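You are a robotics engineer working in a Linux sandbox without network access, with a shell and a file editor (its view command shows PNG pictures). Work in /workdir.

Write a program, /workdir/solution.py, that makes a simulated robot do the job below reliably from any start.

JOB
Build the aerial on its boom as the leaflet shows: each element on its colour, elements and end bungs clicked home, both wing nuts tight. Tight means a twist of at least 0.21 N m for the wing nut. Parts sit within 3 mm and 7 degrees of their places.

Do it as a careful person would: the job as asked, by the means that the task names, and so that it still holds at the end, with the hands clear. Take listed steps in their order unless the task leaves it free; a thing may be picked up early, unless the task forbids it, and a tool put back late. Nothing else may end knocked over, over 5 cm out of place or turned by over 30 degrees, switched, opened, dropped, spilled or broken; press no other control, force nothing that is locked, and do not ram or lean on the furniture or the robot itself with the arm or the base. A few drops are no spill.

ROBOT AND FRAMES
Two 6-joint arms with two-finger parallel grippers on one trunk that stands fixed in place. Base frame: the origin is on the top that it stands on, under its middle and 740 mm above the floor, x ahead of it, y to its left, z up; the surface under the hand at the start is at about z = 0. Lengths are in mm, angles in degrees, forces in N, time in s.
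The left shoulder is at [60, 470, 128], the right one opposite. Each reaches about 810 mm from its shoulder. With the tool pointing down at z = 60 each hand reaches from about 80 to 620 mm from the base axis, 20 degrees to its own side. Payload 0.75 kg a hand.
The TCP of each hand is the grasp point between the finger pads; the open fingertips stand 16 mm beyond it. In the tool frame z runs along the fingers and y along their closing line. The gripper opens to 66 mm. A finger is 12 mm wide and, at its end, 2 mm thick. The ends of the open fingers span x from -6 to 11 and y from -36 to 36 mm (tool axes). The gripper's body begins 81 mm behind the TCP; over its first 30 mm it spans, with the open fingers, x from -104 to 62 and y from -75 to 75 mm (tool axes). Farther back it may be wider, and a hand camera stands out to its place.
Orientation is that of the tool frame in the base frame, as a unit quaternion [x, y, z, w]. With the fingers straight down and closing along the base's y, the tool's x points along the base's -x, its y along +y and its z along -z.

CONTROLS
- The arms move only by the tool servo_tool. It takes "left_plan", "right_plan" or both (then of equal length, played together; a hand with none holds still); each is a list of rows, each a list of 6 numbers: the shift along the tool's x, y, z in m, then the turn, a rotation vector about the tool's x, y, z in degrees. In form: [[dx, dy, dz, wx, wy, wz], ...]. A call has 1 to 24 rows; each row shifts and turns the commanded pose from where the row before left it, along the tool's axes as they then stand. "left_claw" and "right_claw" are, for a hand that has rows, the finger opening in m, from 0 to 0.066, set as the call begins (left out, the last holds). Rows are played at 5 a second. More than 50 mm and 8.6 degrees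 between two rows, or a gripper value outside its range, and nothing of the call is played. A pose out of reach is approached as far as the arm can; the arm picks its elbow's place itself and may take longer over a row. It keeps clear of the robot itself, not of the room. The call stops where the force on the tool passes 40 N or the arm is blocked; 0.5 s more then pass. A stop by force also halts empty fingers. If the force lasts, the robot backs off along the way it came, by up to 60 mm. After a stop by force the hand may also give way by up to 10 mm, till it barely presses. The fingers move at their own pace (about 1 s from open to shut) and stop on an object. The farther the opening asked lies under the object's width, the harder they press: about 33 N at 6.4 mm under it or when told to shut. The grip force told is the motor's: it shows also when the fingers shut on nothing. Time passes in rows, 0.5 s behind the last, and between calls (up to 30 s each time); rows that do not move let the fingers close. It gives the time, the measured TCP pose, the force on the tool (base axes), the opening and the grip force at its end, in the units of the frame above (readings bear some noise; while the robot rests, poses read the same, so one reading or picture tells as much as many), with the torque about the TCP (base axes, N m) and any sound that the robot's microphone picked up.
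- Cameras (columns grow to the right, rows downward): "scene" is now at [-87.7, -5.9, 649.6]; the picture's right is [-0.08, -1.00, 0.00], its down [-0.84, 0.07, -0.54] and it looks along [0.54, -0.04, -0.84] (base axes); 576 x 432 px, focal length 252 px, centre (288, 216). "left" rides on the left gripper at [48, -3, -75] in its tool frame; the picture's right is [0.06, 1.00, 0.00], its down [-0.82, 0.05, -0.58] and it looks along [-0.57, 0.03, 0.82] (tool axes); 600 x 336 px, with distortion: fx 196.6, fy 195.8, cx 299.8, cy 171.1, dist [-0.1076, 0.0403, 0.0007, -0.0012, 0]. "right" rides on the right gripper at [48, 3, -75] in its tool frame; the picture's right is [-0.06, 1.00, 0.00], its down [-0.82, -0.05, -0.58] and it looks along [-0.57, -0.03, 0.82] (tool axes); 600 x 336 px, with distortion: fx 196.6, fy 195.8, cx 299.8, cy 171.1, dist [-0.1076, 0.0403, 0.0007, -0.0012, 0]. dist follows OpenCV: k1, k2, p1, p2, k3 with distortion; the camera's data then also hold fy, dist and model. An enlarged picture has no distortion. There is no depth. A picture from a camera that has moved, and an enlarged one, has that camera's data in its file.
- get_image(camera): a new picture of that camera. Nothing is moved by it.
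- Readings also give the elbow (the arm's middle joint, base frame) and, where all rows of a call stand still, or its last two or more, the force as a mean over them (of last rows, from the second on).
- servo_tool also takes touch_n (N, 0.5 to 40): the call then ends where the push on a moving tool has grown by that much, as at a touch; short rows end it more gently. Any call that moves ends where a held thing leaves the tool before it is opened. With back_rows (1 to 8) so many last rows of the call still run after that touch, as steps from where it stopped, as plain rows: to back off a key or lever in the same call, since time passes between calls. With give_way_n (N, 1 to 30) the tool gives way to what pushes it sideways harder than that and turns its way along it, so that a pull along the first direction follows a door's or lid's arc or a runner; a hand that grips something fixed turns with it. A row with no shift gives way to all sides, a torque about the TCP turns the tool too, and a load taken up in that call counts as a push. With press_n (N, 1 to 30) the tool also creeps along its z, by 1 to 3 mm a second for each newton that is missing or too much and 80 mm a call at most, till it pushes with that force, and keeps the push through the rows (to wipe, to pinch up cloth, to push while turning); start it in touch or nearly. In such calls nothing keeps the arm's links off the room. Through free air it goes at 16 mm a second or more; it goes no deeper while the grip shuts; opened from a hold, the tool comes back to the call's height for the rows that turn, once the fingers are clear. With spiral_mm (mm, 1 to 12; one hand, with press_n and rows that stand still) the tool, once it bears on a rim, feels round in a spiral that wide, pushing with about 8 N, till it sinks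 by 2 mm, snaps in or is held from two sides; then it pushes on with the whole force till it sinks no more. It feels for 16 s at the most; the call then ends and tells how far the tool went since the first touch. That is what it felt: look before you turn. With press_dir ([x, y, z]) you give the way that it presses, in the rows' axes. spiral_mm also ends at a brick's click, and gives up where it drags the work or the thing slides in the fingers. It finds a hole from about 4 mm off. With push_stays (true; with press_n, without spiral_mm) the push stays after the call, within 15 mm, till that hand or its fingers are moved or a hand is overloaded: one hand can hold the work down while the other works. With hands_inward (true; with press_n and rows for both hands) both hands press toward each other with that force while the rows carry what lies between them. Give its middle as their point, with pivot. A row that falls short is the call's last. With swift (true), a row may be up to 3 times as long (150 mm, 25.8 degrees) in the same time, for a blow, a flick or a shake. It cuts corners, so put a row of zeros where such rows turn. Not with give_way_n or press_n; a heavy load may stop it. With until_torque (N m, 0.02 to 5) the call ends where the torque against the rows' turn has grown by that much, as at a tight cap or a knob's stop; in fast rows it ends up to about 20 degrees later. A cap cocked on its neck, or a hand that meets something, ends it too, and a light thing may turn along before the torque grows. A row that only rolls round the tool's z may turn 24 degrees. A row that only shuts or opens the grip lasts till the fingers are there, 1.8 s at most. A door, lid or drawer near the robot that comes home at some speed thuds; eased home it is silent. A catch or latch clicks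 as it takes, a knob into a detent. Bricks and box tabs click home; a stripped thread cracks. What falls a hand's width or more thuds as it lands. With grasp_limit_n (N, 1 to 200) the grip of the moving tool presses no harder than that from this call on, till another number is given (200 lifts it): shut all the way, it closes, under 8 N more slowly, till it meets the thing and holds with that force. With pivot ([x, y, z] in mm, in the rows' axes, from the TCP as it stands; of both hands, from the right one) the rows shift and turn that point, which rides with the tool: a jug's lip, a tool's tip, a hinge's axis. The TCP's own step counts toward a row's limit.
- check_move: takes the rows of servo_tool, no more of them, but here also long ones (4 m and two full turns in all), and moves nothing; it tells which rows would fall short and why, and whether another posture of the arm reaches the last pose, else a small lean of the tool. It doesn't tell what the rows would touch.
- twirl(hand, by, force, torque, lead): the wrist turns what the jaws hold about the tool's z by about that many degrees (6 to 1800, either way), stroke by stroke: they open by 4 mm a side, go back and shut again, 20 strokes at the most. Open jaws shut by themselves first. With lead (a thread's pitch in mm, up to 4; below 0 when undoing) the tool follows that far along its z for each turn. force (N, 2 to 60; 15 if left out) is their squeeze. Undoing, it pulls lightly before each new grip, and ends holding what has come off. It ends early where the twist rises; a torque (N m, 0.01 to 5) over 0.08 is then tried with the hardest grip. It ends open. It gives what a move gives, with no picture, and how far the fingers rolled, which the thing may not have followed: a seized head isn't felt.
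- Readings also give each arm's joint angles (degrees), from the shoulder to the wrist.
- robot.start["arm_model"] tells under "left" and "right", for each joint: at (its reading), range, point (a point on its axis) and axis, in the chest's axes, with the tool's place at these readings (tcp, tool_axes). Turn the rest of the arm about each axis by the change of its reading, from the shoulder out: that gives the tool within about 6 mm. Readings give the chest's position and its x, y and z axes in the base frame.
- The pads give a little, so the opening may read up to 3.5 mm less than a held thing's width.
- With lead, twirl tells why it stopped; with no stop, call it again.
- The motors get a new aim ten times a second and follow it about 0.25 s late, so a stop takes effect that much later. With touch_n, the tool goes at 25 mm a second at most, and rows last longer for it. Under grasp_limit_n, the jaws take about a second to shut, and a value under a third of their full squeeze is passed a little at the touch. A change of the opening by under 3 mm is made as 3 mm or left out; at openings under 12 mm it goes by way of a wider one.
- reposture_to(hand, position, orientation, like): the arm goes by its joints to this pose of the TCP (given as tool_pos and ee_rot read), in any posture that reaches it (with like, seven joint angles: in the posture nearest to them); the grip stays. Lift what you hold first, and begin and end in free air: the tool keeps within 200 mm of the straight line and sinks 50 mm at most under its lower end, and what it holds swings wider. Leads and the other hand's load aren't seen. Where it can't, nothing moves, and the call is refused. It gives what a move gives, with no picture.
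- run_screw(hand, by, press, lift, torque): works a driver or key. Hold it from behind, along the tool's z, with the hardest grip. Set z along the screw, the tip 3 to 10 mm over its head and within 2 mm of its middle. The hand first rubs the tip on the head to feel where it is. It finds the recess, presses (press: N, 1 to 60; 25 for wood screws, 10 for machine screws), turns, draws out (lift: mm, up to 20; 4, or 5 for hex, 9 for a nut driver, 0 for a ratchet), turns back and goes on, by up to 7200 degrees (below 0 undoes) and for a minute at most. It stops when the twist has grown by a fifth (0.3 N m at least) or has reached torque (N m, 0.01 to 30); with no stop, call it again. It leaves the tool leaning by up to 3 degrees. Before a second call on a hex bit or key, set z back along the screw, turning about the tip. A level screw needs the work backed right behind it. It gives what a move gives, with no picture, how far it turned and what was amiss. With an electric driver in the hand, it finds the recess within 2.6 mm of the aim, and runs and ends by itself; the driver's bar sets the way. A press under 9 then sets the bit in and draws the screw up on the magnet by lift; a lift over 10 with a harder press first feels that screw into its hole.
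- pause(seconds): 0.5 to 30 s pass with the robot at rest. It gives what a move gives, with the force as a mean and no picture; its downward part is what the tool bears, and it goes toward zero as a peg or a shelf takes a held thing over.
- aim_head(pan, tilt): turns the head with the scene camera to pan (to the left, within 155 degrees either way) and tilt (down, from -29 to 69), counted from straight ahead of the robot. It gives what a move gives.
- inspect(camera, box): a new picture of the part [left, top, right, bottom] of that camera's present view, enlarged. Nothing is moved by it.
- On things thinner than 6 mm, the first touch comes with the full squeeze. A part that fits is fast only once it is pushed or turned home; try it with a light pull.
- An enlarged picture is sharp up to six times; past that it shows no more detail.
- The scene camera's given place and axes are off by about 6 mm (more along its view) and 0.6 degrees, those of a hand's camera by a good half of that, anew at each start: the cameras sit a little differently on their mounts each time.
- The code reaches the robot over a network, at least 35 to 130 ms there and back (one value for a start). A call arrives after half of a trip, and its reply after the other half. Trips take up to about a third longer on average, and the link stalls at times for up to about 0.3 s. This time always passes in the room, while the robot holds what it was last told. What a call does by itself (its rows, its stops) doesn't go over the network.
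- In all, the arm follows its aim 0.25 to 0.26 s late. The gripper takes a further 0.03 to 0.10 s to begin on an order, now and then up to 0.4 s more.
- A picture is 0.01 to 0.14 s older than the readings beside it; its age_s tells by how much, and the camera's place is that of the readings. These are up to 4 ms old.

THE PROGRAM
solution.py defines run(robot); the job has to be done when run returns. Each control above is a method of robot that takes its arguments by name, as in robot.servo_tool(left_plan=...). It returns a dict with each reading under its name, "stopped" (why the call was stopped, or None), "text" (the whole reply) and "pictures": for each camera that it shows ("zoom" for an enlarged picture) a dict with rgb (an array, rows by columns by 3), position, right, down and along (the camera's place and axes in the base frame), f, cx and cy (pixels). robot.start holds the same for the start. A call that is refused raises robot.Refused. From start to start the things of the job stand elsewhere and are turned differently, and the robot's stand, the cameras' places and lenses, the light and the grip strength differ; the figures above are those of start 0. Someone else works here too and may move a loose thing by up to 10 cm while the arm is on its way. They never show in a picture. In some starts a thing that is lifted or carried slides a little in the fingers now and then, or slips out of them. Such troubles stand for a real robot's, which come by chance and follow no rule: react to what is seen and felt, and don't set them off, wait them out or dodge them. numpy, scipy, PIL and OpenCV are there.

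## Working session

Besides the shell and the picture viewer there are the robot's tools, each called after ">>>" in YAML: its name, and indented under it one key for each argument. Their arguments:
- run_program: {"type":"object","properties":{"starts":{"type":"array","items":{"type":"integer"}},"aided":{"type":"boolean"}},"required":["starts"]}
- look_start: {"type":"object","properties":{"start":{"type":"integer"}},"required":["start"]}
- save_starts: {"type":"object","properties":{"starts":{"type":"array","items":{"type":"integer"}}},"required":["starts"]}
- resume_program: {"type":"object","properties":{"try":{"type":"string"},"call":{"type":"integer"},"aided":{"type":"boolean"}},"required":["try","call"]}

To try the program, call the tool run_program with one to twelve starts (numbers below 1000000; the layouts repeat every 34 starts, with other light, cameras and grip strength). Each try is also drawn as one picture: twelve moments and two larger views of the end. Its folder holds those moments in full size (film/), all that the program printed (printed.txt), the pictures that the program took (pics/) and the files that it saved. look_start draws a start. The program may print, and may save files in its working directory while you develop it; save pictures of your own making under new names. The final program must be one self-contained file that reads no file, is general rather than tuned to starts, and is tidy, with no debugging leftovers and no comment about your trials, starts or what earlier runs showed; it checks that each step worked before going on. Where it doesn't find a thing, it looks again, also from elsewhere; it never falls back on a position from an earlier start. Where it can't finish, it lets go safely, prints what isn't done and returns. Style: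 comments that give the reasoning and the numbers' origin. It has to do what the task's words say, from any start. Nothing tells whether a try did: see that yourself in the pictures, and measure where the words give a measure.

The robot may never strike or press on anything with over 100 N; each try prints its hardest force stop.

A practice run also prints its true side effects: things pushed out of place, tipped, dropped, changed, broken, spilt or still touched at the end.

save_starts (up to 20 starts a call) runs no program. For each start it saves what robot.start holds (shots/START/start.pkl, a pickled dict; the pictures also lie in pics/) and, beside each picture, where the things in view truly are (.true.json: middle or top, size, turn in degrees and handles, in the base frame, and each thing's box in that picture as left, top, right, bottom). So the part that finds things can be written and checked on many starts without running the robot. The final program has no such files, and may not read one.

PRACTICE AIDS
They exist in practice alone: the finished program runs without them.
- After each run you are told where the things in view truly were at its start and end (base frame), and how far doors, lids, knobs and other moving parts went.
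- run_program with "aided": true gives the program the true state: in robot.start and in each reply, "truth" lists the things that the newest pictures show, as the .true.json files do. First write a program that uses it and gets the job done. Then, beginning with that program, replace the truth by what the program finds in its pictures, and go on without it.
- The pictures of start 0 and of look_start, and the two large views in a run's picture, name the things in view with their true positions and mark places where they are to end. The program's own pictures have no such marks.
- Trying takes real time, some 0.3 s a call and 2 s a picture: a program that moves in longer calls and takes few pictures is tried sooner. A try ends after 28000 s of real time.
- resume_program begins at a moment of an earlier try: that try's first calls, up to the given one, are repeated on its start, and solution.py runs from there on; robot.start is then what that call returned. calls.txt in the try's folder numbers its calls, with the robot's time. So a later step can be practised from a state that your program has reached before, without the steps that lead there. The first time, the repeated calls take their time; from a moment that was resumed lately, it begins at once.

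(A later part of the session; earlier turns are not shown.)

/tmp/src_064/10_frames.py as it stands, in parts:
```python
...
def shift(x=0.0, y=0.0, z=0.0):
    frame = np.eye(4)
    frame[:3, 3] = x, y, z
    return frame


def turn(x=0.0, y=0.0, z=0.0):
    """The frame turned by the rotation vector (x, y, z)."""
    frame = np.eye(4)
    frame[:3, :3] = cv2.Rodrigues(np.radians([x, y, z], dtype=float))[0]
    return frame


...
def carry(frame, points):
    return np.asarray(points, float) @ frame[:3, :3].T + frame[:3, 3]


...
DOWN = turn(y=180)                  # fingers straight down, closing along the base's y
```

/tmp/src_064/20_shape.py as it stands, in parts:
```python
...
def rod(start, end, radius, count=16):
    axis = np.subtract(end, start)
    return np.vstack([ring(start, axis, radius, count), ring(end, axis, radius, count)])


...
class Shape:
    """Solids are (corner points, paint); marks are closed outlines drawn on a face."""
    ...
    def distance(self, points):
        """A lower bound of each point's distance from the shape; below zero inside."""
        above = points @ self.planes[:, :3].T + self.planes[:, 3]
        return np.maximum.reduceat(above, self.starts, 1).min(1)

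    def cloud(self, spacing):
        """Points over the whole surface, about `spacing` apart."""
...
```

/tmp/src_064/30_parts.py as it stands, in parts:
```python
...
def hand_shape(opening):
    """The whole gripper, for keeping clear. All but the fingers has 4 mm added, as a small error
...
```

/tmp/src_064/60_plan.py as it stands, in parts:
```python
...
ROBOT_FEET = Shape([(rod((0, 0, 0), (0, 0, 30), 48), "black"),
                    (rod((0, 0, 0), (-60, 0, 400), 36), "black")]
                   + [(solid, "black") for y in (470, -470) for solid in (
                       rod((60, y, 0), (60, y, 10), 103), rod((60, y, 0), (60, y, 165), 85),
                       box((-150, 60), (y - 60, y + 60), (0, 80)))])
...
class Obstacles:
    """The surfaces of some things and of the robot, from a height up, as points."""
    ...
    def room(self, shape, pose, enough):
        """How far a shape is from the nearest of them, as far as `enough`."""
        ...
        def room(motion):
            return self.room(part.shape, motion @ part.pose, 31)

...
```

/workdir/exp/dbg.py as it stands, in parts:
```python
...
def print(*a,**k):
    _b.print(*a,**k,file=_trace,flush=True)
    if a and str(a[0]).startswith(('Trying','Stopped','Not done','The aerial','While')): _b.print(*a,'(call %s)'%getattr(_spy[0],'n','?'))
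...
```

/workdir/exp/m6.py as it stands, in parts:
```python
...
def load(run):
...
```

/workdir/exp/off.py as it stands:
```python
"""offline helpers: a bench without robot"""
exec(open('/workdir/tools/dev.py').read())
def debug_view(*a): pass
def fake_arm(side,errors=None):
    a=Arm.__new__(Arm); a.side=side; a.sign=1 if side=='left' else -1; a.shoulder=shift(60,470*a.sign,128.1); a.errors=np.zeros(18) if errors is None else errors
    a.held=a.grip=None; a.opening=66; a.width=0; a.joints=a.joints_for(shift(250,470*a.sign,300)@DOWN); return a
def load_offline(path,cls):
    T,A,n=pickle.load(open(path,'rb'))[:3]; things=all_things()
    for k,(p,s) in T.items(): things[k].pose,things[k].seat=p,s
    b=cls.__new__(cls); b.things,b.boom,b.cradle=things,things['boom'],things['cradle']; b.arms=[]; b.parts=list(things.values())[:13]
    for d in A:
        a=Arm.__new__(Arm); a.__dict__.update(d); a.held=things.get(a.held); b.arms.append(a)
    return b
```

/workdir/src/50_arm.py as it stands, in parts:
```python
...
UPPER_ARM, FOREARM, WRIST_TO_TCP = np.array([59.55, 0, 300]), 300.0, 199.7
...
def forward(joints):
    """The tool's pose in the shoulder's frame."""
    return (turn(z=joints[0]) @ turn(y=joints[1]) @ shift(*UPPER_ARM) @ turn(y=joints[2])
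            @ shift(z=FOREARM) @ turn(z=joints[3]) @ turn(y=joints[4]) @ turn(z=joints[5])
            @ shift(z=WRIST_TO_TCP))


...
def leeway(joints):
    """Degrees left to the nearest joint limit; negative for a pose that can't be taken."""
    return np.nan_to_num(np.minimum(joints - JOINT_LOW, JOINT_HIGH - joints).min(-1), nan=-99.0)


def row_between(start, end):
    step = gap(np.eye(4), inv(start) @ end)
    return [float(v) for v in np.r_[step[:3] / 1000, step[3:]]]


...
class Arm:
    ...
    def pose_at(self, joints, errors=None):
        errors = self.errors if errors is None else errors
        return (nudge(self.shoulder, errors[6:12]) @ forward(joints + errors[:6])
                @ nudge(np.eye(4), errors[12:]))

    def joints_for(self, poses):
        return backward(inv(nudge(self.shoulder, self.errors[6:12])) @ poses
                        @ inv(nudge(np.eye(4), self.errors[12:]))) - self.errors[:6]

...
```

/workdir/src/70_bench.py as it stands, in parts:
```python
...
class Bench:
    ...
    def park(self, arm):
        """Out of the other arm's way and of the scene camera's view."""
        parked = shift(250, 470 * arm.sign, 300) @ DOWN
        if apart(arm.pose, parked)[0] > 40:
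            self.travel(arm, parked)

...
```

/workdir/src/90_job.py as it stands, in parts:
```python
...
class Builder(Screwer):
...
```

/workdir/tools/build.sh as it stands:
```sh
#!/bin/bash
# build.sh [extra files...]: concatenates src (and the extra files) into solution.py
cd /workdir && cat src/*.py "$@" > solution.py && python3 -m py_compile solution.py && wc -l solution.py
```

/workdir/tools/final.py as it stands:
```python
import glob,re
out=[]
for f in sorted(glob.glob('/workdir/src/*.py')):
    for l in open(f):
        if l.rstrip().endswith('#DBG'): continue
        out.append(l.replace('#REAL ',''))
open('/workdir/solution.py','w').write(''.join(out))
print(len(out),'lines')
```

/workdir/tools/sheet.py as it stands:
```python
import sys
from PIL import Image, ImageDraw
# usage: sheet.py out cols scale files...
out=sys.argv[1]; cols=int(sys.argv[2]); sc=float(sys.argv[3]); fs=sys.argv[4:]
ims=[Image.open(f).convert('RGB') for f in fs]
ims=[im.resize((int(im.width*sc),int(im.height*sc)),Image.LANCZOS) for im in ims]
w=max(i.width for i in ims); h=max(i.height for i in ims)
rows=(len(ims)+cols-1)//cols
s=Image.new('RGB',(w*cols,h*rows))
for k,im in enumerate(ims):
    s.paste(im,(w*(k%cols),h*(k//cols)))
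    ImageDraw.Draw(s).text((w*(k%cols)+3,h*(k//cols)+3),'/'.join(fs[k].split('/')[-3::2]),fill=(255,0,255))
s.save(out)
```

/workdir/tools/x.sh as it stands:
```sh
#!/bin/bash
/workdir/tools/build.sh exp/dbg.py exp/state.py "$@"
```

>>> run_program:
  starts: [22,29,30,102,103,104,107,108,110,111,116,124]

```text
start 22: the program ran to its end; ended at 3227 s after 1738 calls; force stops 0; side effects: none; picture: runs/066_start22/film.png
truly, at the start (base frame, mm): loop dipole middle [418.0, 441.0, 9.0], turned -119.0 degrees; brass matching block middle [508.0, -33.0, 9.0], turned -170.0 degrees; orange rain cover middle [242.0, -176.0, 11.0], turned -41.0 degrees; three-rod reflector middle [472.0, 204.0, 42.0], turned -4.0 degrees; red element middle [185.0, -358.0, 9.0], turned 89.0 degrees; yellow element middle [504.0, -479.0, 9.0], turned 73.0 degrees; green element middle [568.0, -326.0, 9.0], turned -129.0 degrees; blue element middle [420.0, -192.0, 10.0], turned -39.0 degrees; white element middle [431.0, -16.0, 9.0], turned 153.0 degrees; wing nut middle [244.0, -53.0, 7.0], turned -147.0 degrees; wing nut middle [529.0, -118.0, 7.0], turned 98.0 degrees; black end bung middle [259.0, 129.0, 12.0], turned -83.0 degrees; black end bung middle [258.0, 38.0, 12.0], turned -129.0 degrees; aerial boom middle [378.0, -10.0, 56.0], turned -90.0 degrees; leaflet middle [679.0, 18.0, 133.0], turned -89.0 degrees
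truly, at the end (base frame, mm): loop dipole middle [378.0, 59.0, 45.0], turned -90.0 degrees; orange rain cover middle [378.0, 60.0, 60.0], turned 0.0 degrees; three-rod reflector middle [378.0, 159.0, 78.0], turned -89.0 degrees; red element middle [378.0, -8.0, 48.0], turned -90.0 degrees; yellow element middle [378.0, -55.0, 48.0], turned -90.0 degrees; green element middle [378.0, -102.0, 48.0], turned -90.0 degrees; blue element middle [377.0, -149.0, 48.0], turned 90.0 degrees; white element middle [377.0, -196.0, 48.0], turned -91.0 degrees; wing nut middle [378.0, 60.0, 80.0], turned -13.0 degrees; wing nut middle [378.0, 175.0, 57.0], turned -139.0 degrees; black end bung middle [377.0, -251.0, 37.0], turned 0.0 degrees; black end bung middle [378.0, 234.0, 37.0], turned 83.0 degrees
Trying again: the red element is not where it was (call 361)
Trying again: out of reach (call 737)
Trying again: the fingers missed the second nut (call 1409)
The aerial is built. (call 1738)

start 29: the program ran to its end; ended at 2890 s after 1519 calls; force stops 0; side effects: none; picture: runs/066_start29/film.png
truly, at the start (base frame, mm): loop dipole middle [398.0, 196.0, 9.0], turned 14.0 degrees; brass matching block middle [230.0, -57.0, 9.0], turned -158.0 degrees; orange rain cover middle [132.0, -132.0, 11.0], turned 168.0 degrees; three-rod reflector middle [128.0, 155.0, 42.0], turned -82.0 degrees; red element middle [255.0, -560.0, 9.0], turned -28.0 degrees; yellow element middle [-17.0, -180.0, 9.0], turned -144.0 degrees; green element middle [191.0, -355.0, 9.0], turned -175.0 degrees; blue element middle [474.0, -334.0, 9.0], turned 88.0 degrees; white element middle [423.0, -445.0, 9.0], turned 122.0 degrees; wing nut middle [254.0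, -266.0, 7.0], turned 7.0 degrees; wing nut middle [272.0, -151.0, 7.0], turned -165.0 degrees; black end bung middle [147.0, 1.0, 12.0], turned -59.0 degrees; black end bung middle [171.0, 49.0, 12.0], turned -92.0 degrees; aerial boom middle [328.0, -60.0, 56.0], turned -90.0 degrees; leaflet middle [591.0, -68.0, 133.0], turned -81.0 degrees
truly, at the end (base frame, mm): loop dipole middle [329.0, 6.0, 45.0], turned 90.0 degrees; orange rain cover middle [328.0, 6.0, 60.0], turned 2.0 degrees; three-rod reflector middle [329.0, 104.0, 78.0], turned -90.0 degrees; red element middle [328.0, -62.0, 48.0], turned -90.0 degrees; yellow element middle [328.0, -109.0, 48.0], turned -90.0 degrees; green element middle [328.0, -156.0, 48.0], turned -90.0 degrees; blue element middle [328.0, -203.0, 48.0], turned 89.0 degrees; white element middle [328.0, -250.0, 48.0], turned 90.0 degrees; wing nut middle [328.0, 121.0, 57.0], turned 39.0 degrees; wing nut middle [328.0, 6.0, 80.0], turned 81.0 degrees; black end bung middle [329.0, 180.0, 37.0], turned 0.0 degrees; black end bung middle [328.0, -305.0, 37.0], turned 0.0 degrees
The aerial is built. (call 1519)

start 30: the program ran to its end; ended at 353 s after 154 calls; force stops 0; side effects: none; picture: runs/066_start30/film.png
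truly, at the start (base frame, mm): 
truly, at the end (base frame, mm): 
Trying again: right hand out of reach, approached as far as the arm can (call 115)
Trying again: right hand out of reach, approached as far as the arm can (call 119)
Trying again: right hand out of reach, approached as far as the arm can (call 123)
Trying again: right hand out of reach, approached as far as the arm can (call 127)
Trying again: right hand out of reach, approached as far as the arm can (call 131)
Trying again: right hand out of reach, approached as far as the arm can (call 138)
Trying again: right hand out of reach, approached as far as the arm can (call 145)
Stopped: debug limit (call 145)
While clearing away: right hand out of reach, approached as far as the arm can (call 152)
Not done: first bung, second bung, red element, yellow element, green element, blue element, white element, dipole, block, cover, reflector, first nut, second nut (call 154)

start 102: the program ran to its end; ended at 3176 s after 1687 calls; force stops 0; side effects: none; picture: runs/066_start102/film.png
truly, at the start (base frame, mm): 
truly, at the end (base frame, mm): loop dipole middle [379.0, -46.0, 45.0], turned -90.0 degrees; orange rain cover middle [378.0, -47.0, 60.0], turned 89.0 degrees; three-rod reflector middle [379.0, 52.0, 78.0], turned -90.0 degrees; red element middle [378.0, -114.0, 48.0], turned 90.0 degrees; yellow element middle [378.0, -161.0, 48.0], turned 90.0 degrees; green element middle [378.0, -208.0, 48.0], turned -90.0 degrees; blue element middle [378.0, -255.0, 48.0], turned 90.0 degrees; white element middle [378.0, -302.0, 48.0], turned 90.0 degrees; wing nut middle [378.0, -46.0, 80.0], turned -151.0 degrees; wing nut middle [379.0, 69.0, 57.0], turned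 -137.0 degrees; black end bung middle [379.0, 128.0, 37.0], turned -162.0 degrees; black end bung middle [378.0, -357.0, 37.0], turned -166.0 degrees; tool block middle [368.0, 770.0, 35.0], turned 0.0 degrees
Trying again: the yellow element is not where it was (call 372)
Trying again: the second nut can't be mounted as it is held (call 1412)
The aerial is built. (call 1687)

start 103: the program ran to its end; ended at 1344 s after 698 calls; force stops 0; side effects: none; picture: runs/066_start103/film.png
truly, at the start (base frame, mm): loop dipole middle [275.0, 403.0, 9.0], turned 96.0 degrees; brass matching block middle [514.0, 45.0, 9.0], turned 49.0 degrees; orange rain cover middle [295.0, 19.0, 11.0], turned 17.0 degrees; three-rod reflector middle [376.0, 294.0, 42.0], turned 90.0 degrees; red element middle [320.0, -521.0, 9.0], turned -48.0 degrees; yellow element middle [462.0, -284.0, 9.0], turned 83.0 degrees; green element middle [431.0, -28.0, 9.0], turned 3.0 degrees; blue element middle [109.0, -229.0, 9.0], turned 14.0 degrees; white element middle [161.0, -27.0, 9.0], turned -113.0 degrees; wing nut middle [366.0, -382.0, 7.0], turned 75.0 degrees; wing nut middle [459.0, -346.0, 7.0], turned 144.0 degrees; black end bung middle [315.0, 187.0, 12.0], turned -113.0 degrees; black end bung middle [237.0, 69.0, 12.0], turned -109.0 degrees; aerial boom middle [378.0, -10.0, 56.0], turned -90.0 degrees; leaflet middle [676.0, -3.0, 133.0], turned -92.0 degrees
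truly, at the end (base frame, mm): loop dipole middle [275.0, 403.0, 9.0], turned 96.0 degrees; brass matching block middle [199.0, 202.0, 9.0], turned 60.0 degrees; orange rain cover middle [139.0, 81.0, 11.0], turned 0.0 degrees; three-rod reflector middle [376.0, 294.0, 42.0], turned 90.0 degrees; red element middle [379.0, -7.0, 48.0], turned -90.0 degrees; yellow element middle [379.0, -54.0, 48.0], turned -90.0 degrees; green element middle [379.0, -101.0, 48.0], turned -90.0 degrees; blue element middle [379.0, -148.0, 48.0], turned 90.0 degrees; white element middle [170.0, -38.0, 12.0], turned -151.0 degrees; wing nut middle [366.0, -382.0, 7.0], turned 75.0 degrees; wing nut middle [459.0, -346.0, 7.0], turned 144.0 degrees; black end bung middle [378.0, -249.0, 37.0], turned -120.0 degrees; black end bung middle [379.0, 236.0, 37.0], turned -83.0 degrees
Trying again: right hand out of reach, approached as far as the arm can (call 666)
Trying again: right hand out of reach, approached as far as the arm can (call 671)
Trying again: right hand out of reach, approached as far as the arm can (call 675)
Trying again: right hand out of reach, approached as far as the arm can (call 679)
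Trying again: right hand out of reach, approached as far as the arm can (call 683)
Trying again: right hand out of reach, approached as far as the arm can (call 687)
Trying again: right hand out of reach, approached as far as the arm can (call 691)
Stopped: debug limit (call 691)
While clearing away: right hand out of reach, approached as far as the arm can (call 695)
Not done: white element, dipole, block, cover, reflector, first nut, second nut (call 698)

start 104: the program ran to its end; ended at 2923 s after 1494 calls; force stops 0; side effects: none; picture: runs/066_start104/film.png
truly, at the start (base frame, mm): 
truly, at the end (base frame, mm): loop dipole middle [327.0, 6.0, 45.0], turned -91.0 degrees; brass matching block middle [328.0, 6.0, 57.0], turned -91.0 degrees; orange rain cover middle [327.0, 6.0, 60.0], turned -95.0 degrees; three-rod reflector middle [328.0, 105.0, 78.0], turned -90.0 degrees; red element middle [328.0, -62.0, 48.0], turned -90.0 degrees; yellow element middle [328.0, -109.0, 48.0], turned -90.0 degrees; green element middle [327.0, -156.0, 48.0], turned -90.0 degrees; blue element middle [327.0, -203.0, 48.0], turned -90.0 degrees; white element middle [327.0, -250.0, 48.0], turned -90.0 degrees; wing nut middle [328.0, 121.0, 57.0], turned -145.0 degrees; wing nut middle [328.0, 6.0, 80.0], turned -12.0 degrees; black end bung middle [328.0, 181.0, 37.0], turned 0.0 degrees; black end bung middle [327.0, -304.0, 37.0], turned 180.0 degrees; tool block middle [318.0, 820.0, 35.0], turned 0.0 degrees
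Trying again: stopped in row 8 (left hand): the held thing left the tool; the commanded pose is now the measured one (call 153)
The aerial is built. (call 1494)

start 107: the program ran to its end; ended at 2944 s after 1507 calls; force stops 0; side effects: none; picture: runs/066_start107/film.png
truly, at the start (base frame, mm): 
truly, at the end (base frame, mm): loop dipole middle [378.0, 58.0, 45.0], turned 90.0 degrees; brass matching block middle [378.0, 57.0, 57.0], turned -2.0 degrees; orange rain cover middle [378.0, 58.0, 60.0], turned -90.0 degrees; three-rod reflector middle [378.0, 157.0, 78.0], turned -90.0 degrees; red element middle [378.0, -10.0, 48.0], turned 90.0 degrees; yellow element middle [378.0, -57.0, 48.0], turned -90.0 degrees; green element middle [378.0, -104.0, 48.0], turned -90.0 degrees; blue element middle [378.0, -151.0, 48.0], turned -90.0 degrees; white element middle [378.0, -198.0, 48.0], turned 90.0 degrees; wing nut middle [379.0, 173.0, 57.0], turned 41.0 degrees; wing nut middle [378.0, 58.0, 80.0], turned 39.0 degrees; black end bung middle [379.0, 233.0, 37.0], turned 0.0 degrees; black end bung middle [378.0, -252.0, 37.0], turned 180.0 degrees
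The aerial is built. (call 1507)

start 108: the program ran to its end; ended at 2954 s after 1560 calls; force stops 0; side effects: none; picture: runs/066_start108/film.png
truly, at the start (base frame, mm): loop dipole middle [236.0, 354.0, 9.0], turned -63.0 degrees; brass matching block middle [526.0, -126.0, 9.0], turned 141.0 degrees; orange rain cover middle [289.0, -228.0, 11.0], turned 48.0 degrees; three-rod reflector middle [396.0, 195.0, 42.0], turned -90.0 degrees; red element middle [265.0, -451.0, 9.0], turned -100.0 degrees; yellow element middle [548.0, -354.0, 9.0], turned -91.0 degrees; green element middle [479.0, -274.0, 9.0], turned -118.0 degrees; blue element middle [502.0, -614.0, 9.0], turned 169.0 degrees; white element middle [162.0, -266.0, 9.0], turned 16.0 degrees; wing nut middle [267.0, -333.0, 7.0], turned 107.0 degrees; wing nut middle [472.0, -192.0, 7.0], turned -116.0 degrees; black end bung middle [162.0, -80.0, 12.0], turned -129.0 degrees; black end bung middle [311.0, -79.0, 12.0], turned -120.0 degrees; aerial boom middle [378.0, -110.0, 56.0], turned -90.0 degrees; leaflet middle [669.0, -62.0, 133.0], turned -89.0 degrees
truly, at the end (base frame, mm): loop dipole middle [379.0, -42.0, 45.0], turned 90.0 degrees; orange rain cover middle [379.0, -42.0, 60.0], turned -90.0 degrees; three-rod reflector middle [379.0, 58.0, 78.0], turned -90.0 degrees; red element middle [378.0, -109.0, 48.0], turned 90.0 degrees; yellow element middle [378.0, -156.0, 48.0], turned -90.0 degrees; green element middle [378.0, -203.0, 48.0], turned 90.0 degrees; blue element middle [378.0, -250.0, 48.0], turned 90.0 degrees; white element middle [377.0, -297.0, 48.0], turned 90.0 degrees; wing nut middle [379.0, 74.0, 57.0], turned 45.0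 degrees; wing nut middle [378.0, -41.0, 80.0], turned 128.0 degrees; black end bung middle [379.0, 133.0, 37.0], turned -171.0 degrees; black end bung middle [377.0, -351.0, 37.0], turned 0.0 degrees; tool block middle [368.0, 770.0, 35.0], turned 0.0 degrees
truly, parts that move: way bar (green end pushed in: it drives in; red: o slides from -5 (shut) to 5 (open) mm: 5 at the start, 5 to 5 on the way, 5 at the end
The aerial is built. (call 1560)

start 110: the program ran to its end; ended at 3029 s after 1628 calls; force stops 0; side effects: none; picture: runs/066_start110/film.png
truly, at the start (base frame, mm): 
truly, at the end (base frame, mm): loop dipole middle [277.0, 55.0, 45.0], turned -90.0 degrees; orange rain cover middle [277.0, 55.0, 60.0], turned 0.0 degrees; three-rod reflector middle [277.0, 154.0, 78.0], turned -90.0 degrees; red element middle [277.0, -12.0, 48.0], turned -90.0 degrees; yellow element middle [277.0, -59.0, 48.0], turned 90.0 degrees; green element middle [277.0, -106.0, 48.0], turned -90.0 degrees; blue element middle [277.0, -153.0, 48.0], turned -90.0 degrees; white element middle [277.0, -200.0, 48.0], turned -90.0 degrees; wing nut middle [277.0, 56.0, 80.0], turned -147.0 degrees; wing nut middle [277.0, 171.0, 57.0], turned -136.0 degrees; black end bung middle [277.0, 230.0, 37.0], turned 180.0 degrees; black end bung middle [277.0, -255.0, 37.0], turned 180.0 degrees
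Trying again: the second nut can't be mounted as it is held (call 1278)
Trying again: stopped in row 8 (left hand): the held thing left the tool; the commanded pose is now the measured one (call 1282)
Trying again: the second nut can't be mounted as it is held (call 1386)
The aerial is built. (call 1628)

start 111: the program ran to its end; ended at 3000 s after 1612 calls; force stops 0; side effects: none; picture: runs/066_start111/film.png
truly, at the start (base frame, mm): 
truly, at the end (base frame, mm): loop dipole middle [378.0, 59.0, 45.0], turned 90.0 degrees; brass matching block middle [378.0, 59.0, 57.0], turned 180.0 degrees; orange rain cover middle [378.0, 59.0, 60.0], turned 180.0 degrees; three-rod reflector middle [378.0, 158.0, 78.0], turned -90.0 degrees; red element middle [378.0, -8.0, 48.0], turned -90.0 degrees; yellow element middle [378.0, -55.0, 48.0], turned 90.0 degrees; green element middle [378.0, -102.0, 48.0], turned -90.0 degrees; blue element middle [378.0, -149.0, 48.0], turned -90.0 degrees; white element middle [378.0, -196.0, 48.0], turned -90.0 degrees; wing nut middle [378.0, 60.0, 80.0], turned -17.0 degrees; wing nut middle [378.0, 175.0, 57.0], turned -146.0 degrees; black end bung middle [378.0, -251.0, 37.0], turned -81.0 degrees; black end bung middle [378.0, 234.0, 37.0], turned -180.0 degrees
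Trying again: the green element sits too deep in the fingers (call 461)
Trying again: the second nut can't be mounted as it is held (call 1357)
The aerial is built. (call 1612)

start 116: the program ran to its end; ended at 3135 s after 1672 calls; force stops 0; side effects: none; picture: runs/066_start116/film.png
truly, at the start (base frame, mm): 
truly, at the end (base frame, mm): loop dipole middle [378.0, -44.0, 45.0], turned -90.0 degrees; brass matching block middle [378.0, -44.0, 57.0], turned -180.0 degrees; orange rain cover middle [378.0, -44.0, 60.0], turned 0.0 degrees; three-rod reflector middle [378.0, 54.0, 78.0], turned -90.0 degrees; red element middle [378.0, -112.0, 48.0], turned 90.0 degrees; yellow element middle [378.0, -159.0, 48.0], turned 90.0 degrees; green element middle [378.0, -206.0, 48.0], turned 90.0 degrees; blue element middle [377.0, -253.0, 48.0], turned 90.0 degrees; white element middle [377.0, -300.0, 48.0], turned 90.0 degrees; wing nut middle [378.0, -44.0, 80.0], turned -59.0 degrees; wing nut middle [378.0, 71.0, 57.0], turned 44.0 degrees; black end bung middle [378.0, 131.0, 37.0], turned 180.0 degrees; tool block middle [368.0, 770.0, 35.0], turned 0.0 degrees
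Trying again: stopped in row 17 (right hand): the held thing left the tool; the commanded pose is now the measured one (call 375)
Trying again: stopped in row 12 (right hand): the held thing left the tool; the commanded pose is now the measured one (call 404)
Trying again: the reflector can't be mounted as it is held (call 1014)
Trying again: the second nut can't be mounted as it is held (call 1411)
The aerial is built. (call 1672)

start 124: the program ran to its end; ended at 3014 s after 1543 calls; force stops 0; side effects: none; picture: runs/066_start124/film.png
truly, at the start (base frame, mm): loop dipole middle [418.0, 441.0, 9.0], turned -119.0 degrees; brass matching block middle [508.0, -33.0, 9.0], turned -170.0 degrees; orange rain cover middle [242.0, -176.0, 11.0], turned -41.0 degrees; three-rod reflector middle [472.0, 204.0, 42.0], turned -4.0 degrees; red element middle [185.0, -358.0, 9.0], turned 89.0 degrees; yellow element middle [504.0, -479.0, 9.0], turned 73.0 degrees; green element middle [568.0, -326.0, 9.0], turned -129.0 degrees; blue element middle [420.0, -192.0, 10.0], turned -39.0 degrees; white element middle [431.0, -16.0, 9.0], turned 153.0 degrees; wing nut middle [244.0, -53.0, 7.0], turned -147.0 degrees; wing nut middle [529.0, -118.0, 7.0], turned 98.0 degrees; black end bung middle [259.0, 129.0, 12.0], turned -83.0 degrees; black end bung middle [258.0, 38.0, 12.0], turned -129.0 degrees; aerial boom middle [378.0, -10.0, 56.0], turned -90.0 degrees; leaflet middle [679.0, 18.0, 133.0], turned -89.0 degrees
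truly, at the end (base frame, mm): loop dipole middle [378.0, 57.0, 45.0], turned -90.0 degrees; orange rain cover middle [378.0, 57.0, 60.0], turned 0.0 degrees; three-rod reflector middle [378.0, 156.0, 78.0], turned -90.0 degrees; red element middle [378.0, -10.0, 48.0], turned -90.0 degrees; yellow element middle [378.0, -57.0, 48.0], turned -90.0 degrees; green element middle [378.0, -104.0, 48.0], turned -90.0 degrees; blue element middle [377.0, -151.0, 48.0], turned 90.0 degrees; white element middle [377.0, -198.0, 48.0], turned -90.0 degrees; wing nut middle [378.0, 58.0, 80.0], turned 119.0 degrees; wing nut middle [378.0, 173.0, 57.0], turned -145.0 degrees; black end bung middle [377.0, -252.0, 37.0], turned 0.0 degrees; black end bung middle [378.0, 232.0, 37.0], turned 49.0 degrees
Trying again: the second bung is not where it was (call 244)
The aerial is built. (call 1543)
```

```bash
cd /workdir; grep -E "^#(10[89]|11[0-9]|12[0-3]) " runs/066_start30/log.txt | cut -c1-700; echo; head -3 runs/066_start30/log.txt | cut -c1-500; echo;  grep -E "^#(66[0-9]|67[0-1]) " runs/066_start103/log.txt | cut -c1-700
```

```text
#108 [663] inspect {'camera': 'right', 'box': [95, 60, 470, 270]} | 
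#109 [670] servo_tool {'right_plan': 24} t=286 p=[ 241.7 -109.8   73.7] q=[ 80.   34.2   0.   83.4 -35.9  97.5  14.3] F=[-0.1 -4.8  0.4] T=[0.12 0.03 0.04] w=7.0 g=33 | 
#110 [675] servo_tool {'right_plan': 20} t=291 p=[197.9 -62.3  64.6] q=[ 84.6  44.8   0.   65.6 -31.3 108.4 -71.9] F=[-0.2 -1.6  0. ] T=[-0.09 -0.08 -0.01] w=7.0 g=33 | 
#111 [676] inspect {'camera': 'right', 'box': [95, 60, 470, 270]} | 
#112 [680] servo_tool {'right_plan': 9} t=294 p=[196.9 -59.5  20. ] q=[ 84.5  49.1   0.   66.2 -29.9 103.9 -69.2] F=[-0.2  2.6  3. ] T=[-0.08  0.03 -0.05] w=7.0 g=33 | 
#113 [681] servo_tool {'right_plan': 4} t=295 p=[198.  -60.5  19.1] q=[ 84.5  49.1   0.   66.7 -30.4 103.6 -69.1] F=[-0.8  3.8  3.8] T=[-0.08 -0.01  0.  ] w=7.0 g=33 | 
#114 [682] servo_tool {'right_claw': 0.017, 'right_plan': 7} t=298 p=[198.1 -60.9  18.6] q=[ 84.4  49.1   0.   66.7 -30.2 103.6 -68.9] F=[0.12 1.9  1.04] T=[-0.09  0.01  0.  ] w=17.1 g=0 | 
#115 [683] servo_tool {'right_plan': 8} t=299 p=[196.4 -59.1  21.8] q=[ 84.6  49.2   0.   65.8 -30.2 104.6 -69.1] F=[ 0.8 -5.2  0.9] T=[ 0.14 -0.01  0.03] w=17.1 g=0 EXTRA {'right hand out of reach, approached as far as the arm can': "row 2 (row 2: the arm would meet the robot's body; short by 8.0 mm and 0.0 degrees)"} | 
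#116 [684] pause {'seconds': 0.5} | 
#117 [685] pause {'seconds': 0.5} | 
#118 [686] servo_tool {'right_claw': 0.025, 'right_plan': 7} t=303 p=[196.  -58.6  22.1] q=[ 84.6  49.4   0.   65.5 -30.1 104.8 -69.2] F=[-0.26 -5.77  0.73] T=[0.11 0.   0.02] w=25.2 g=0 | 
#119 [687] servo_tool {'right_plan': 7} t=304 p=[196.1 -58.9  22.2] q=[ 84.6  49.4   0.   65.4 -30.1 104.9 -69.2] F=[-0.9 -5.   0.4] T=[ 0.12 -0.03  0.07] w=25.2 g=0 EXTRA {'right hand out of reach, approached as far as the arm can': "row 1 (row 1: the arm would meet the robot's body; short by 6.0 mm and 1.0 degrees)"} | 
#120 [688] pause {'seconds': 0.5} | 
#121 [688] pause {'seconds': 0.5} | 
#122 [690] servo_tool {'right_claw': 0.033, 'right_plan': 7} t=308 p=[195.7 -58.5  22.1] q=[ 84.6  49.5   0.   65.3 -30.1 104.9 -69.2] F=[-0.37 -2.39  1.  ] T=[-0.05 -0.03 -0.03] w=33.1 g=0 | 
#123 [691] servo_tool {'right_plan': 6} t=309 p=[195.7 -58.4  22. ] q=[ 84.6  49.5   0.   65.3 -30.1 104.9 -69.2] F=[-0.3 -3.   0.7] T=[-0.04 -0.05 -0.02] w=33.1 g=0 EXTRA {'right hand out of reach, approached as far as the arm can': "row 1 (row 1: the arm would meet the robot's body; short by 8.0 mm and 1.0 degrees)"} | 

#1 [13] servo_tool {'left_plan': 21} t=8 p=[251.7 472.2 299.2] q=[ -1.6 -29.7   0.  104.1   0.9 105.7  -1.6] F=[ 1.6 -0.6  1.9] T=[ 0.04  0.03 -0.01] w=66.1 g=0 | 
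#2 [17] servo_tool {'right_plan': 24} t=13 p=[ 249.  -473.6  299.7] q=[ -2.2 -30.3   0.  104.4   1.  105.9  -1.8] F=[ 1.9 -0.4  2.3] T=[-0.03  0.09  0.03] w=66.1 g=0 | 
#3 [18] servo_tool {'right_plan': 4} t=14 p=[ 248.9 -473.9  298.7] q=[ -2.5 -30.4   0.  104.6   1.3 105.6  -1.9] F=[1.1 1.  0.6] T=[-0.01 -0.05  0.01] w=66.1 g=0 | 

#660 [1788] servo_tool {'right_plan': 10} t=1288 p=[139.4 -36.3  10.9] q=[ 95.9  22.1   0.  117.2 -68.2  41.8 -60.4] F=[ 0.  -0.8  4.9] T=[ 0.05 -0.09 -0.06] w=21.3 g=33 | 
#661 [1789] servo_tool {'right_plan': 4} t=1289 p=[139.5 -35.5  10.9] q=[ 95.8  22.1   0.  117.1 -68.4  41.5 -60.8] F=[-1.4 -6.2 11.6] T=[ 0.09 -0.1  -0.05] w=21.3 g=33 | 
#662 [1790] servo_tool {'right_plan': 7} t=1290 p=[139.5 -35.3  10.9] q=[ 95.8  22.1   0.  117.1 -68.4  41.5 -60.8] F=[-2.  -4.6 11.7] T=[ 0.07 -0.09 -0.09] w=21.3 g=33 EXTRA {'right hand out of reach, approached as far as the arm can': "row 1 (row 1: the arm would meet the robot's body; short by 3.0 mm and 0.0 degrees)"} | 
#663 [1791] servo_tool {'right_plan': 7} t=1291 p=[139.5 -35.2  10.9] q=[ 95.8  22.1   0.  117.1 -68.4  41.5 -60.8] F=[-1.4 -5.3 11. ] T=[ 0.05 -0.11 -0.08] w=21.3 g=33 EXTRA {'right hand out of reach, approached as far as the arm can': "row 1 (row 1: the arm would meet the robot's body; short by 4.0 mm and 0.0 degrees)"} | 
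#664 [1792] servo_tool {'right_plan': 7} t=1292 p=[139.6 -35.2  10.9] q=[ 95.8  22.1   0.  117.1 -68.3  41.4 -61. ] F=[ 0.  -1.5  5.9] T=[ 0.07 -0.11  0.  ] w=21.3 g=33 EXTRA {'right hand out of reach, approached as far as the arm can': "row 3 (row 3: the arm would meet the robot's body; short by 3.0 mm and 0.0 degrees)"} | 
#665 [1794] servo_tool {'right_claw': 0.031, 'right_plan': 7} t=1294 p=[140.3 -35.8  11.2] q=[ 95.7  22.1   0.  117.1 -68.   41.5 -61. ] F=[-0.24 -5.67  8.02] T=[ 0.07 -0.03  0.  ] w=30.6 g=0 | 
#666 [1794] servo_tool {'right_plan': 8} t=1295 p=[140.3 -35.8  11.2] q=[ 95.7  22.1   0.  117.1 -68.   41.5 -61. ] F=[-0.1 -6.   6. ] T=[0.08 0.02 0.04] w=30.6 g=0 EXTRA {'right hand out of reach, approached as far as the arm can': "row 1 (row 1: the arm would meet the robot's body; short by 12.0 mm and 0.0 degrees)"} | 
#667 [1795] pause {'seconds': 0.5} | 
#668 [1796] pause {'seconds': 0.5} | 
#669 [1797] servo_tool {'right_plan': 5} t=1299 p=[140.4 -35.9  11.3] q=[ 95.6  22.1   0.  117.1 -67.9  41.6 -61.2] F=[-0.25 -0.61  0.95] T=[0.04 0.02 0.04] w=31.2 g=0 | 
#670 [1799] servo_tool {'right_claw': 0.039, 'right_plan': 7} t=1301 p=[140.8 -36.   11.7] q=[ 95.6  22.    0.  117.1 -68.1  41.7 -60.7] F=[-0.2   1.37 -0.54] T=[-0.02 -0.03  0.  ] w=39.3 g=0 | 
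#671 [1799] servo_tool {'right_plan': 6} t=1302 p=[139.  -38.8  11.6] q=[ 96.   21.9   0.  117.1 -66.9  42.3 -61.8] F=[-0.4  2.8 -2.3] T=[0.05 0.07 0.07] w=39.3 g=0 EXTRA {'right hand out of reach, approached as far as the arm can': "row 1 (row 1: the arm would meet the robot's body; short by 4.0 mm and 0.0 degrees)"} | 
```

```bash
cd /workdir; ls exp | tr '\n' ' '; grep -l check_move exp/*.py; cat > /tmp/g.py <<'E'
exec(open('/workdir/exp/off.py').read())
a=fake_arm('right')
for q in ([84.6,49.4,0,65.5,-30.1,104.8,-69.2],[95.8,22.1,0,117.1,-68.4,41.5,-60.8]):
  for s in (1,-1):
    j=np.array([q[0],q[1],q[3],s*q[4],q[5],q[6]]); T=a.pose_at(j)
    print(s,T[:3,3],'z',T[:3,2],'x',T[:3,0],'wrist',carry(T,(0,0,-WRIST_TO_TCP)),'elbow',carry(a.shoulder @ turn(z=j[0]) @ turn(y=j[1]), UPPER_ARM))
    pts=carry(T,hand_shape(20).cloud(5.)); k=np.argmin(np.hypot(pts[:,0],pts[:,1])); print('   nearest hand',pts[k],ROBOT_FEET.distance(pts).min())
E
python3 /tmp/g.py; python3 tools/sheet.py /tmp/s.png 2 1 runs/066_start30/film/11* runs/066_start103/film/11*; grep -h "would meet" runs/0[3-6]*/log.txt | wc -l; grep -l "would meet" runs/*/log.txt
```

```text
b1.py c1.py c2.py c3.py c4.py dbg.py e1.py e10.py e11.py e12.py e13.py e13lib.py e14.py e15.py e16.py e17.py e17lib.py e18.py e19.py e2.py e3.py e30.py e31.py e32.py e33.py e34.py e4.py e5.py e6.py e60.py e61.py e7.py e8.py e9.py f1.py g1.py g2.py h1.py kin.py lib0.py m1.py m2.py m3.py m4.py m5.py m6.pkl m6.py m7.py m8.py m9.py mc.py off.py p1.py p2.py s2.py s3.py st1.py state.py sv0.pkl sv1.pkl sv10.pkl sv11.pkl sv12.pkl sv13.pkl sv14.pkl sv15.pkl sv16.pkl sv17.pkl sv18.pkl sv19.pkl sv2.pkl sv3.pkl sv4.pkl sv5.pkl sv6.pkl sv7.pkl sv8.pkl sv9.pkl top.py truth.py exp/e30.py
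exp/e6.py
1 [196.12 -58.94  21.77] z [ 0.43 -0.63 -0.65] x [ 0.75 -0.15  0.64] wrist [110.69  66.26 151.81] elbow [  85.08 -204.65  278.12]
   nearest hand [47.15 12.92 42.08] 6.9462421699225985
-1 [  3.32 -40.71  21.77] z [-0.54 -0.54 -0.65] x [ 0.81 -0.55 -0.21] wrist [110.69  66.26 151.81] elbow [  85.08 -204.65  278.12]
   nearest hand [  2.95  -1.76 108.28] -22.36769051295526
1 [139.46 -34.82  11.51] z [ 0.58  0.37 -0.73] x [0.63 0.37 0.69] wrist [  23.21 -107.8   156.56] elbow [  43.02 -302.82  383.65]
   nearest hand [ 12.67 -20.08  61.17] -6.373248559826891
-1 [-105.34  -59.69   11.51] z [-0.64  0.24 -0.73] x [ 0.08 -0.92 -0.37] wrist [  23.21 -107.8   156.56] elbow [  43.02 -302.82  383.65]
   nearest hand [ -3.01  -3.18 126.95] -32.73739643695576
140
runs/040_start9/log.txt
runs/043_start43/log.txt
runs/066_start103/log.txt
runs/066_start30/log.txt
```

View /tmp/s.png

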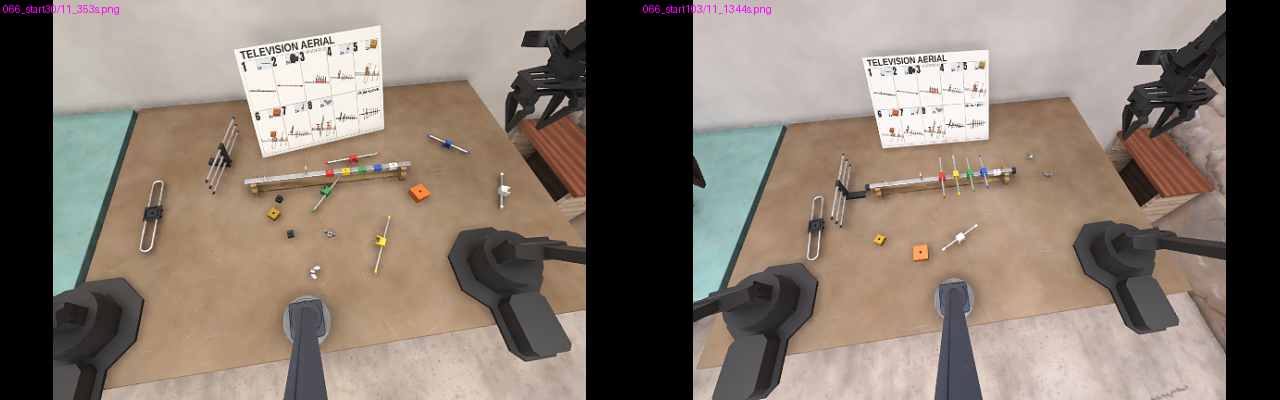

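```bash
cd /workdir; cat exp/e30.py; tail -22 runs/066_start103/trace.txt | head -14 | cut -c1-200; grep -B8 -m1 "Trying" runs/066_start30/trace.txt | cut -c1-200;  grep -B12 -m2 "Trying again: out of reach" runs/066_start22/trace.txt | cut -c1-200
```

```text
def run(robot):
    rng=np.random.default_rng(1)
    b=Builder(robot); out=[]
    ob=Obstacles([])
    for arm in b.arms: b.park(arm)
    for arm in b.arms:
        n=0
        while n<260:
            if n%3==2: c=np.zeros(2); r=rng.uniform(70,220); a=rng.uniform(-110,110)
            else: c=arm.shoulder[:2,3]; r=rng.uniform(120,300); a=rng.uniform(-100,100)
            p=np.r_[c+r*np.array([np.cos(np.radians(a)),np.sin(np.radians(a))]),rng.uniform(15,130)]
            d=rng.uniform(0,2*np.pi); lean=rng.choice([0,18,32,45])
            tool=shift(*p)@turn(lean*np.cos(d),lean*np.sin(d))@turn(z=rng.uniform(0,360))@DOWN
            if not ob.arm_clear(arm,tool,arm.opening,2,-3): continue
            n+=1
            path=arm.sweep(arm.joints,arm.joints_for(tool))
            path=[arm.joints]+[path[k] for k in np.linspace(0,len(path)-1,12).astype(int)]
            P=[forward(j) for j in path]
            try: r=robot.check_move(**{arm.side+'_plan':[row_between(a,b) for a,b in zip(P,P[1:])]}); text=r['text']
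            except robot.Refused as e: text='REFUSED '+str(e)
            out.append((arm.side,tool,arm.joints_for(tool),text))
            if n<4: print(text)
    pickle.dump(out,open('cm.pkl','wb'))
[v140]  grip white element 0.61 [-0.16  0.02  0.16 -0.03 -0.72 -0.02] 21.5
[v141]  grip white element 0.63 [ 0.04  0.02 -0.04  0.02 -0.02 -0.03] 21.5
[v142]  spot white element 0.72 [ 2.04 -2.8   4.51 -0.04  0.03  0.14]
STATE 633 wall 1709 cpu 212 sim 1226
[v143]  slide 0.7 [ 0.27  0.2   0.2  -0.01 -0.01 -0.01] -3.2
MOVE 642 white element right 10 move [172. -53.  14.] [170. -50.]
[v144]  spot white element 0.51 [-0.64  0.77 -1.54  0.69 -0.2  -0.39]
[v145]  spot white element 0.64 [ 1.5   1.13 -0.54  0.23  0.26  1.26]
  closed 21.3 22 [ 0.44 -0.42 -0.84 -0.1  -0.05 -0.04]
[v146]  grip white element 0.58 [ 0.6  -0.14 -1.67  0.7   0.96  0.25] 21.3
[v147]  grip white element 0.68 [ 0.49 -0.04  0.42  0.11  1.92  0.18] 21.3
Trying again: right hand out of reach, approached as far as the arm can
Trying again: right hand out of reach, approached as far as the arm can
Trying again: right hand out of reach, approached as far as the arm can
[v28][v29][v30][v31][v32][v33][v34]calib right [-0.13 -0.4   0.34  0.52  0.47 -3.43  1.29  3.03  4.19 -0.18  0.77 -0.    1.65 -0.14  0.   -0.2  -0.4  -0.03] [array([-0.3,  0.4,  1.7,  0.3,  0.5,  0.2]
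[v35]  slide 0.78 [ 0.08  0.09  0.04  0.   -0.    0.  ] 0.0
MOVE 97 second nut right 31 move [ 300. -204.    7.] [200. -80.]
[v36]  spot second nut 0.65 [-1.97  0.98  0.32 -0.33  0.59  0.39]
[v37]  spot second nut 0.71 [-0.16  0.13  0.15  0.03  0.12 -0.03]
  closed 7.0 8.2 [ 0.21 -0.55 -1.08 -0.25  0.06  0.12]
[v38]  grip second nut 0.73 [-1.16  0.26 -0.2  -0.82 -0.71 -1.02] 7.0
[v39]  grip second nut 0.8 [-0.01  0.02  0.1   0.    0.17 -0.35] 7.0
Trying again: right hand out of reach, approached as far as the arm can
  closed 9.0 10 [-0.63 -0.45  0.44 -0.1  -0.2  -0.08]
[v153]  grip reflector 0.65 [ 0.25 -0.15  0.74  0.37  0.3  -0.07] 9.0
[v154]  grip reflector 0.68 [-0.01  0.06  0.21 -0.09  0.13  0.11] 9.0
[v155]  spot reflector 0.72 [ 0.07  0.24 -0.91  0.01 -0.34  0.46]
STATE 714 wall 1986 cpu 287 sim 1396
[v156]  slide 0.74 [ 0.43  0.3   0.2   0.01 -0.01  0.  ] -0.9
MOVE 723 white element left 40 free [435. -16.   9.] [300.  76.]
[v157]  spot white element 0.59 [ 0.02  0.73  1.14 -0.86 -0.3  -0.24]
[v158]  spot white element 0.63 [ 0.48  1.1   0.57  0.73 -0.08  0.05]
  closed 4.5 6 [ 0.78 -0.04  0.34  0.1  -0.3  -0.05]
[v159]  grip white element 0.42 [ 0.72  4.16  7.35  0.   11.4   0.9 ] 4.5
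[v160]  grip white element 0.51 [-0.01  0.14  0.05 -0.14  0.1   0.04] 4.5
Trying again: out of reach
```

```bash
cd /workdir; cat > exp/e70.py <<'E'

POST=Shape([(rod((0,0,0),(0,0,30),48),''),(rod((0,0,0),(-60,0,400),36),'')]); POST_CLOUD=POST.cloud(6.)
def run(robot):
    rng=np.random.default_rng(2)
    b=Builder(robot); out=[]
    ob=Obstacles([],robot=POST_CLOUD)
    for arm in b.arms: b.park(arm)
    for arm in b.arms:
        n=0
        while n<350:
            r=rng.uniform(60,280); a=rng.uniform(-110,110)
            p=np.r_[r*np.array([np.cos(np.radians(a)),np.sin(np.radians(a))]),rng.choice([rng.uniform(12,60),rng.uniform(60,250)],p=[.7,.3])]
            d=rng.uniform(0,2*np.pi); lean=rng.choice([0,18,32,45,50])
            tool=shift(*p)@turn(lean*np.cos(d),lean*np.sin(d))@turn(z=rng.uniform(0,360))@DOWN
            j=arm.joints_for(tool)
            if leeway(j)<0: continue
            hand=hand_shape(66)
            if carry(tool,hand.corners)[:,2].min()<0: continue
            elbow = carry(arm.shoulder @ turn(z=j[0]) @ turn(y=j[1]), UPPER_ARM); wrist = carry(tool, (0, 0, -WRIST_TO_TCP))
            dh=ob.room(hand,tool,80); df=ob.tree.query(np.linspace(wrist,elbow,12))[0].min()-45
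            if not 0<min(dh,df)<45: continue
            n+=1
            path=[arm.joints]+list(np.linspace(arm.joints,j,9)[1:])
            P=[forward(q) for q in path]
            try: r=robot.check_move(**{arm.side+'_plan':[row_between(a,b) for a,b in zip(P,P[1:])]}); text=r['text']
            except robot.Refused as e: text='REFUSED '+str(e)
            out.append((arm.side,tool,j,dh,df,text))
    pickle.dump(out,open('cm.pkl','wb'))
E
tools/x.sh exp/e70.py
```

```text
2776 solution.py
```

>>> run_program:
  starts: [103]
  aided: true

```text
start 103: the program ran to its end; ended at 76 s after 703 calls; force stops 0; side effects: none; picture: runs/067_start103/film.png
truly, at the start (base frame, mm): loop dipole middle [275.0, 403.0, 9.0], turned 96.0 degrees; brass matching block middle [514.0, 45.0, 9.0], turned 49.0 degrees; orange rain cover middle [295.0, 19.0, 11.0], turned 17.0 degrees; three-rod reflector middle [376.0, 294.0, 42.0], turned 90.0 degrees; red element middle [320.0, -521.0, 9.0], turned -48.0 degrees; yellow element middle [462.0, -284.0, 9.0], turned 83.0 degrees; green element middle [431.0, -28.0, 9.0], turned 3.0 degrees; blue element middle [109.0, -229.0, 9.0], turned 14.0 degrees; white element middle [161.0, -27.0, 9.0], turned -113.0 degrees; wing nut middle [366.0, -382.0, 7.0], turned 75.0 degrees; wing nut middle [459.0, -346.0, 7.0], turned 144.0 degrees; black end bung middle [315.0, 187.0, 12.0], turned -113.0 degrees; black end bung middle [237.0, 69.0, 12.0], turned -109.0 degrees; aerial boom middle [378.0, -10.0, 56.0], turned -90.0 degrees; leaflet middle [676.0, -3.0, 133.0], turned -92.0 degrees
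truly, at the end (base frame, mm): loop dipole middle [275.0, 403.0, 9.0], turned 96.0 degrees; brass matching block middle [514.0, 45.0, 9.0], turned 49.0 degrees; orange rain cover middle [295.0, 19.0, 11.0], turned 17.0 degrees; three-rod reflector middle [376.0, 294.0, 42.0], turned 90.0 degrees; red element middle [320.0, -521.0, 9.0], turned -48.0 degrees; yellow element middle [462.0, -284.0, 9.0], turned 83.0 degrees; green element middle [431.0, -28.0, 9.0], turned 3.0 degrees; blue element middle [109.0, -229.0, 9.0], turned 14.0 degrees; white element middle [161.0, -27.0, 9.0], turned -113.0 degrees; wing nut middle [366.0, -382.0, 7.0], turned 75.0 degrees; wing nut middle [459.0, -346.0, 7.0], turned 144.0 degrees; black end bung middle [315.0, 187.0, 12.0], turned -113.0 degrees; black end bung middle [237.0, 69.0, 12.0], turned -109.0 degrees
```

```bash
cd /workdir; python3 tools/final.py >/dev/null; cat > /tmp/g.py <<'E'
exec(open('/workdir/exp/off.py').read())
import re,collections
D=pickle.load(open('runs/067_start103/cm.pkl','rb'))
print(collections.Counter(re.sub(r'[\d.]+','#',d[5])[:150] for d in D).most_common(8))
print([d[5] for d in D if 'row 8' in d[5]][:2])
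E
python3 /tmp/g.py
```

```text
[('every row is in reach', 680), ("right hand would fall short: row # (row #: the arm would meet the robot's body; short by # mm and # degrees; no clear posture reaches the last pose fr", 8), ("left hand would fall short: row # (row #: the arm would meet the robot's body; short by # mm and # degrees; no clear posture reaches the last pose fro", 5), ("left hand would fall short: row #, # (row #: the arm would meet the robot's body; short by # mm and # degrees; another posture of the arm reaches the ", 2), ("right hand would fall short: row # (row #: the arm would meet the robot's body; short by # mm and # degrees; another posture of the arm reaches the la", 2), ("left hand would fall short: row #, # (row #: the arm would meet the robot's body; short by # mm and # degrees; no clear posture reaches the last pose ", 1), ("right hand would fall short: row #, # (row #: the arm would meet the robot's body; short by # mm and # degrees; another posture of the arm reaches the", 1), ("right hand would fall short: row #, # (row #: the arm would meet the robot's body; short by # mm and # degrees; no clear posture reaches the last pose", 1)]
["left hand would fall short: row 8 (row 8: the arm would meet the robot's body; short by 7.0 mm and 1.0 degrees; no clear posture reaches the last pose from here)", "left hand would fall short: row 8 (row 8: the arm would meet the robot's body; short by 39.0 mm and 13.0 degrees; no clear posture reaches the last pose from here)"]
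```

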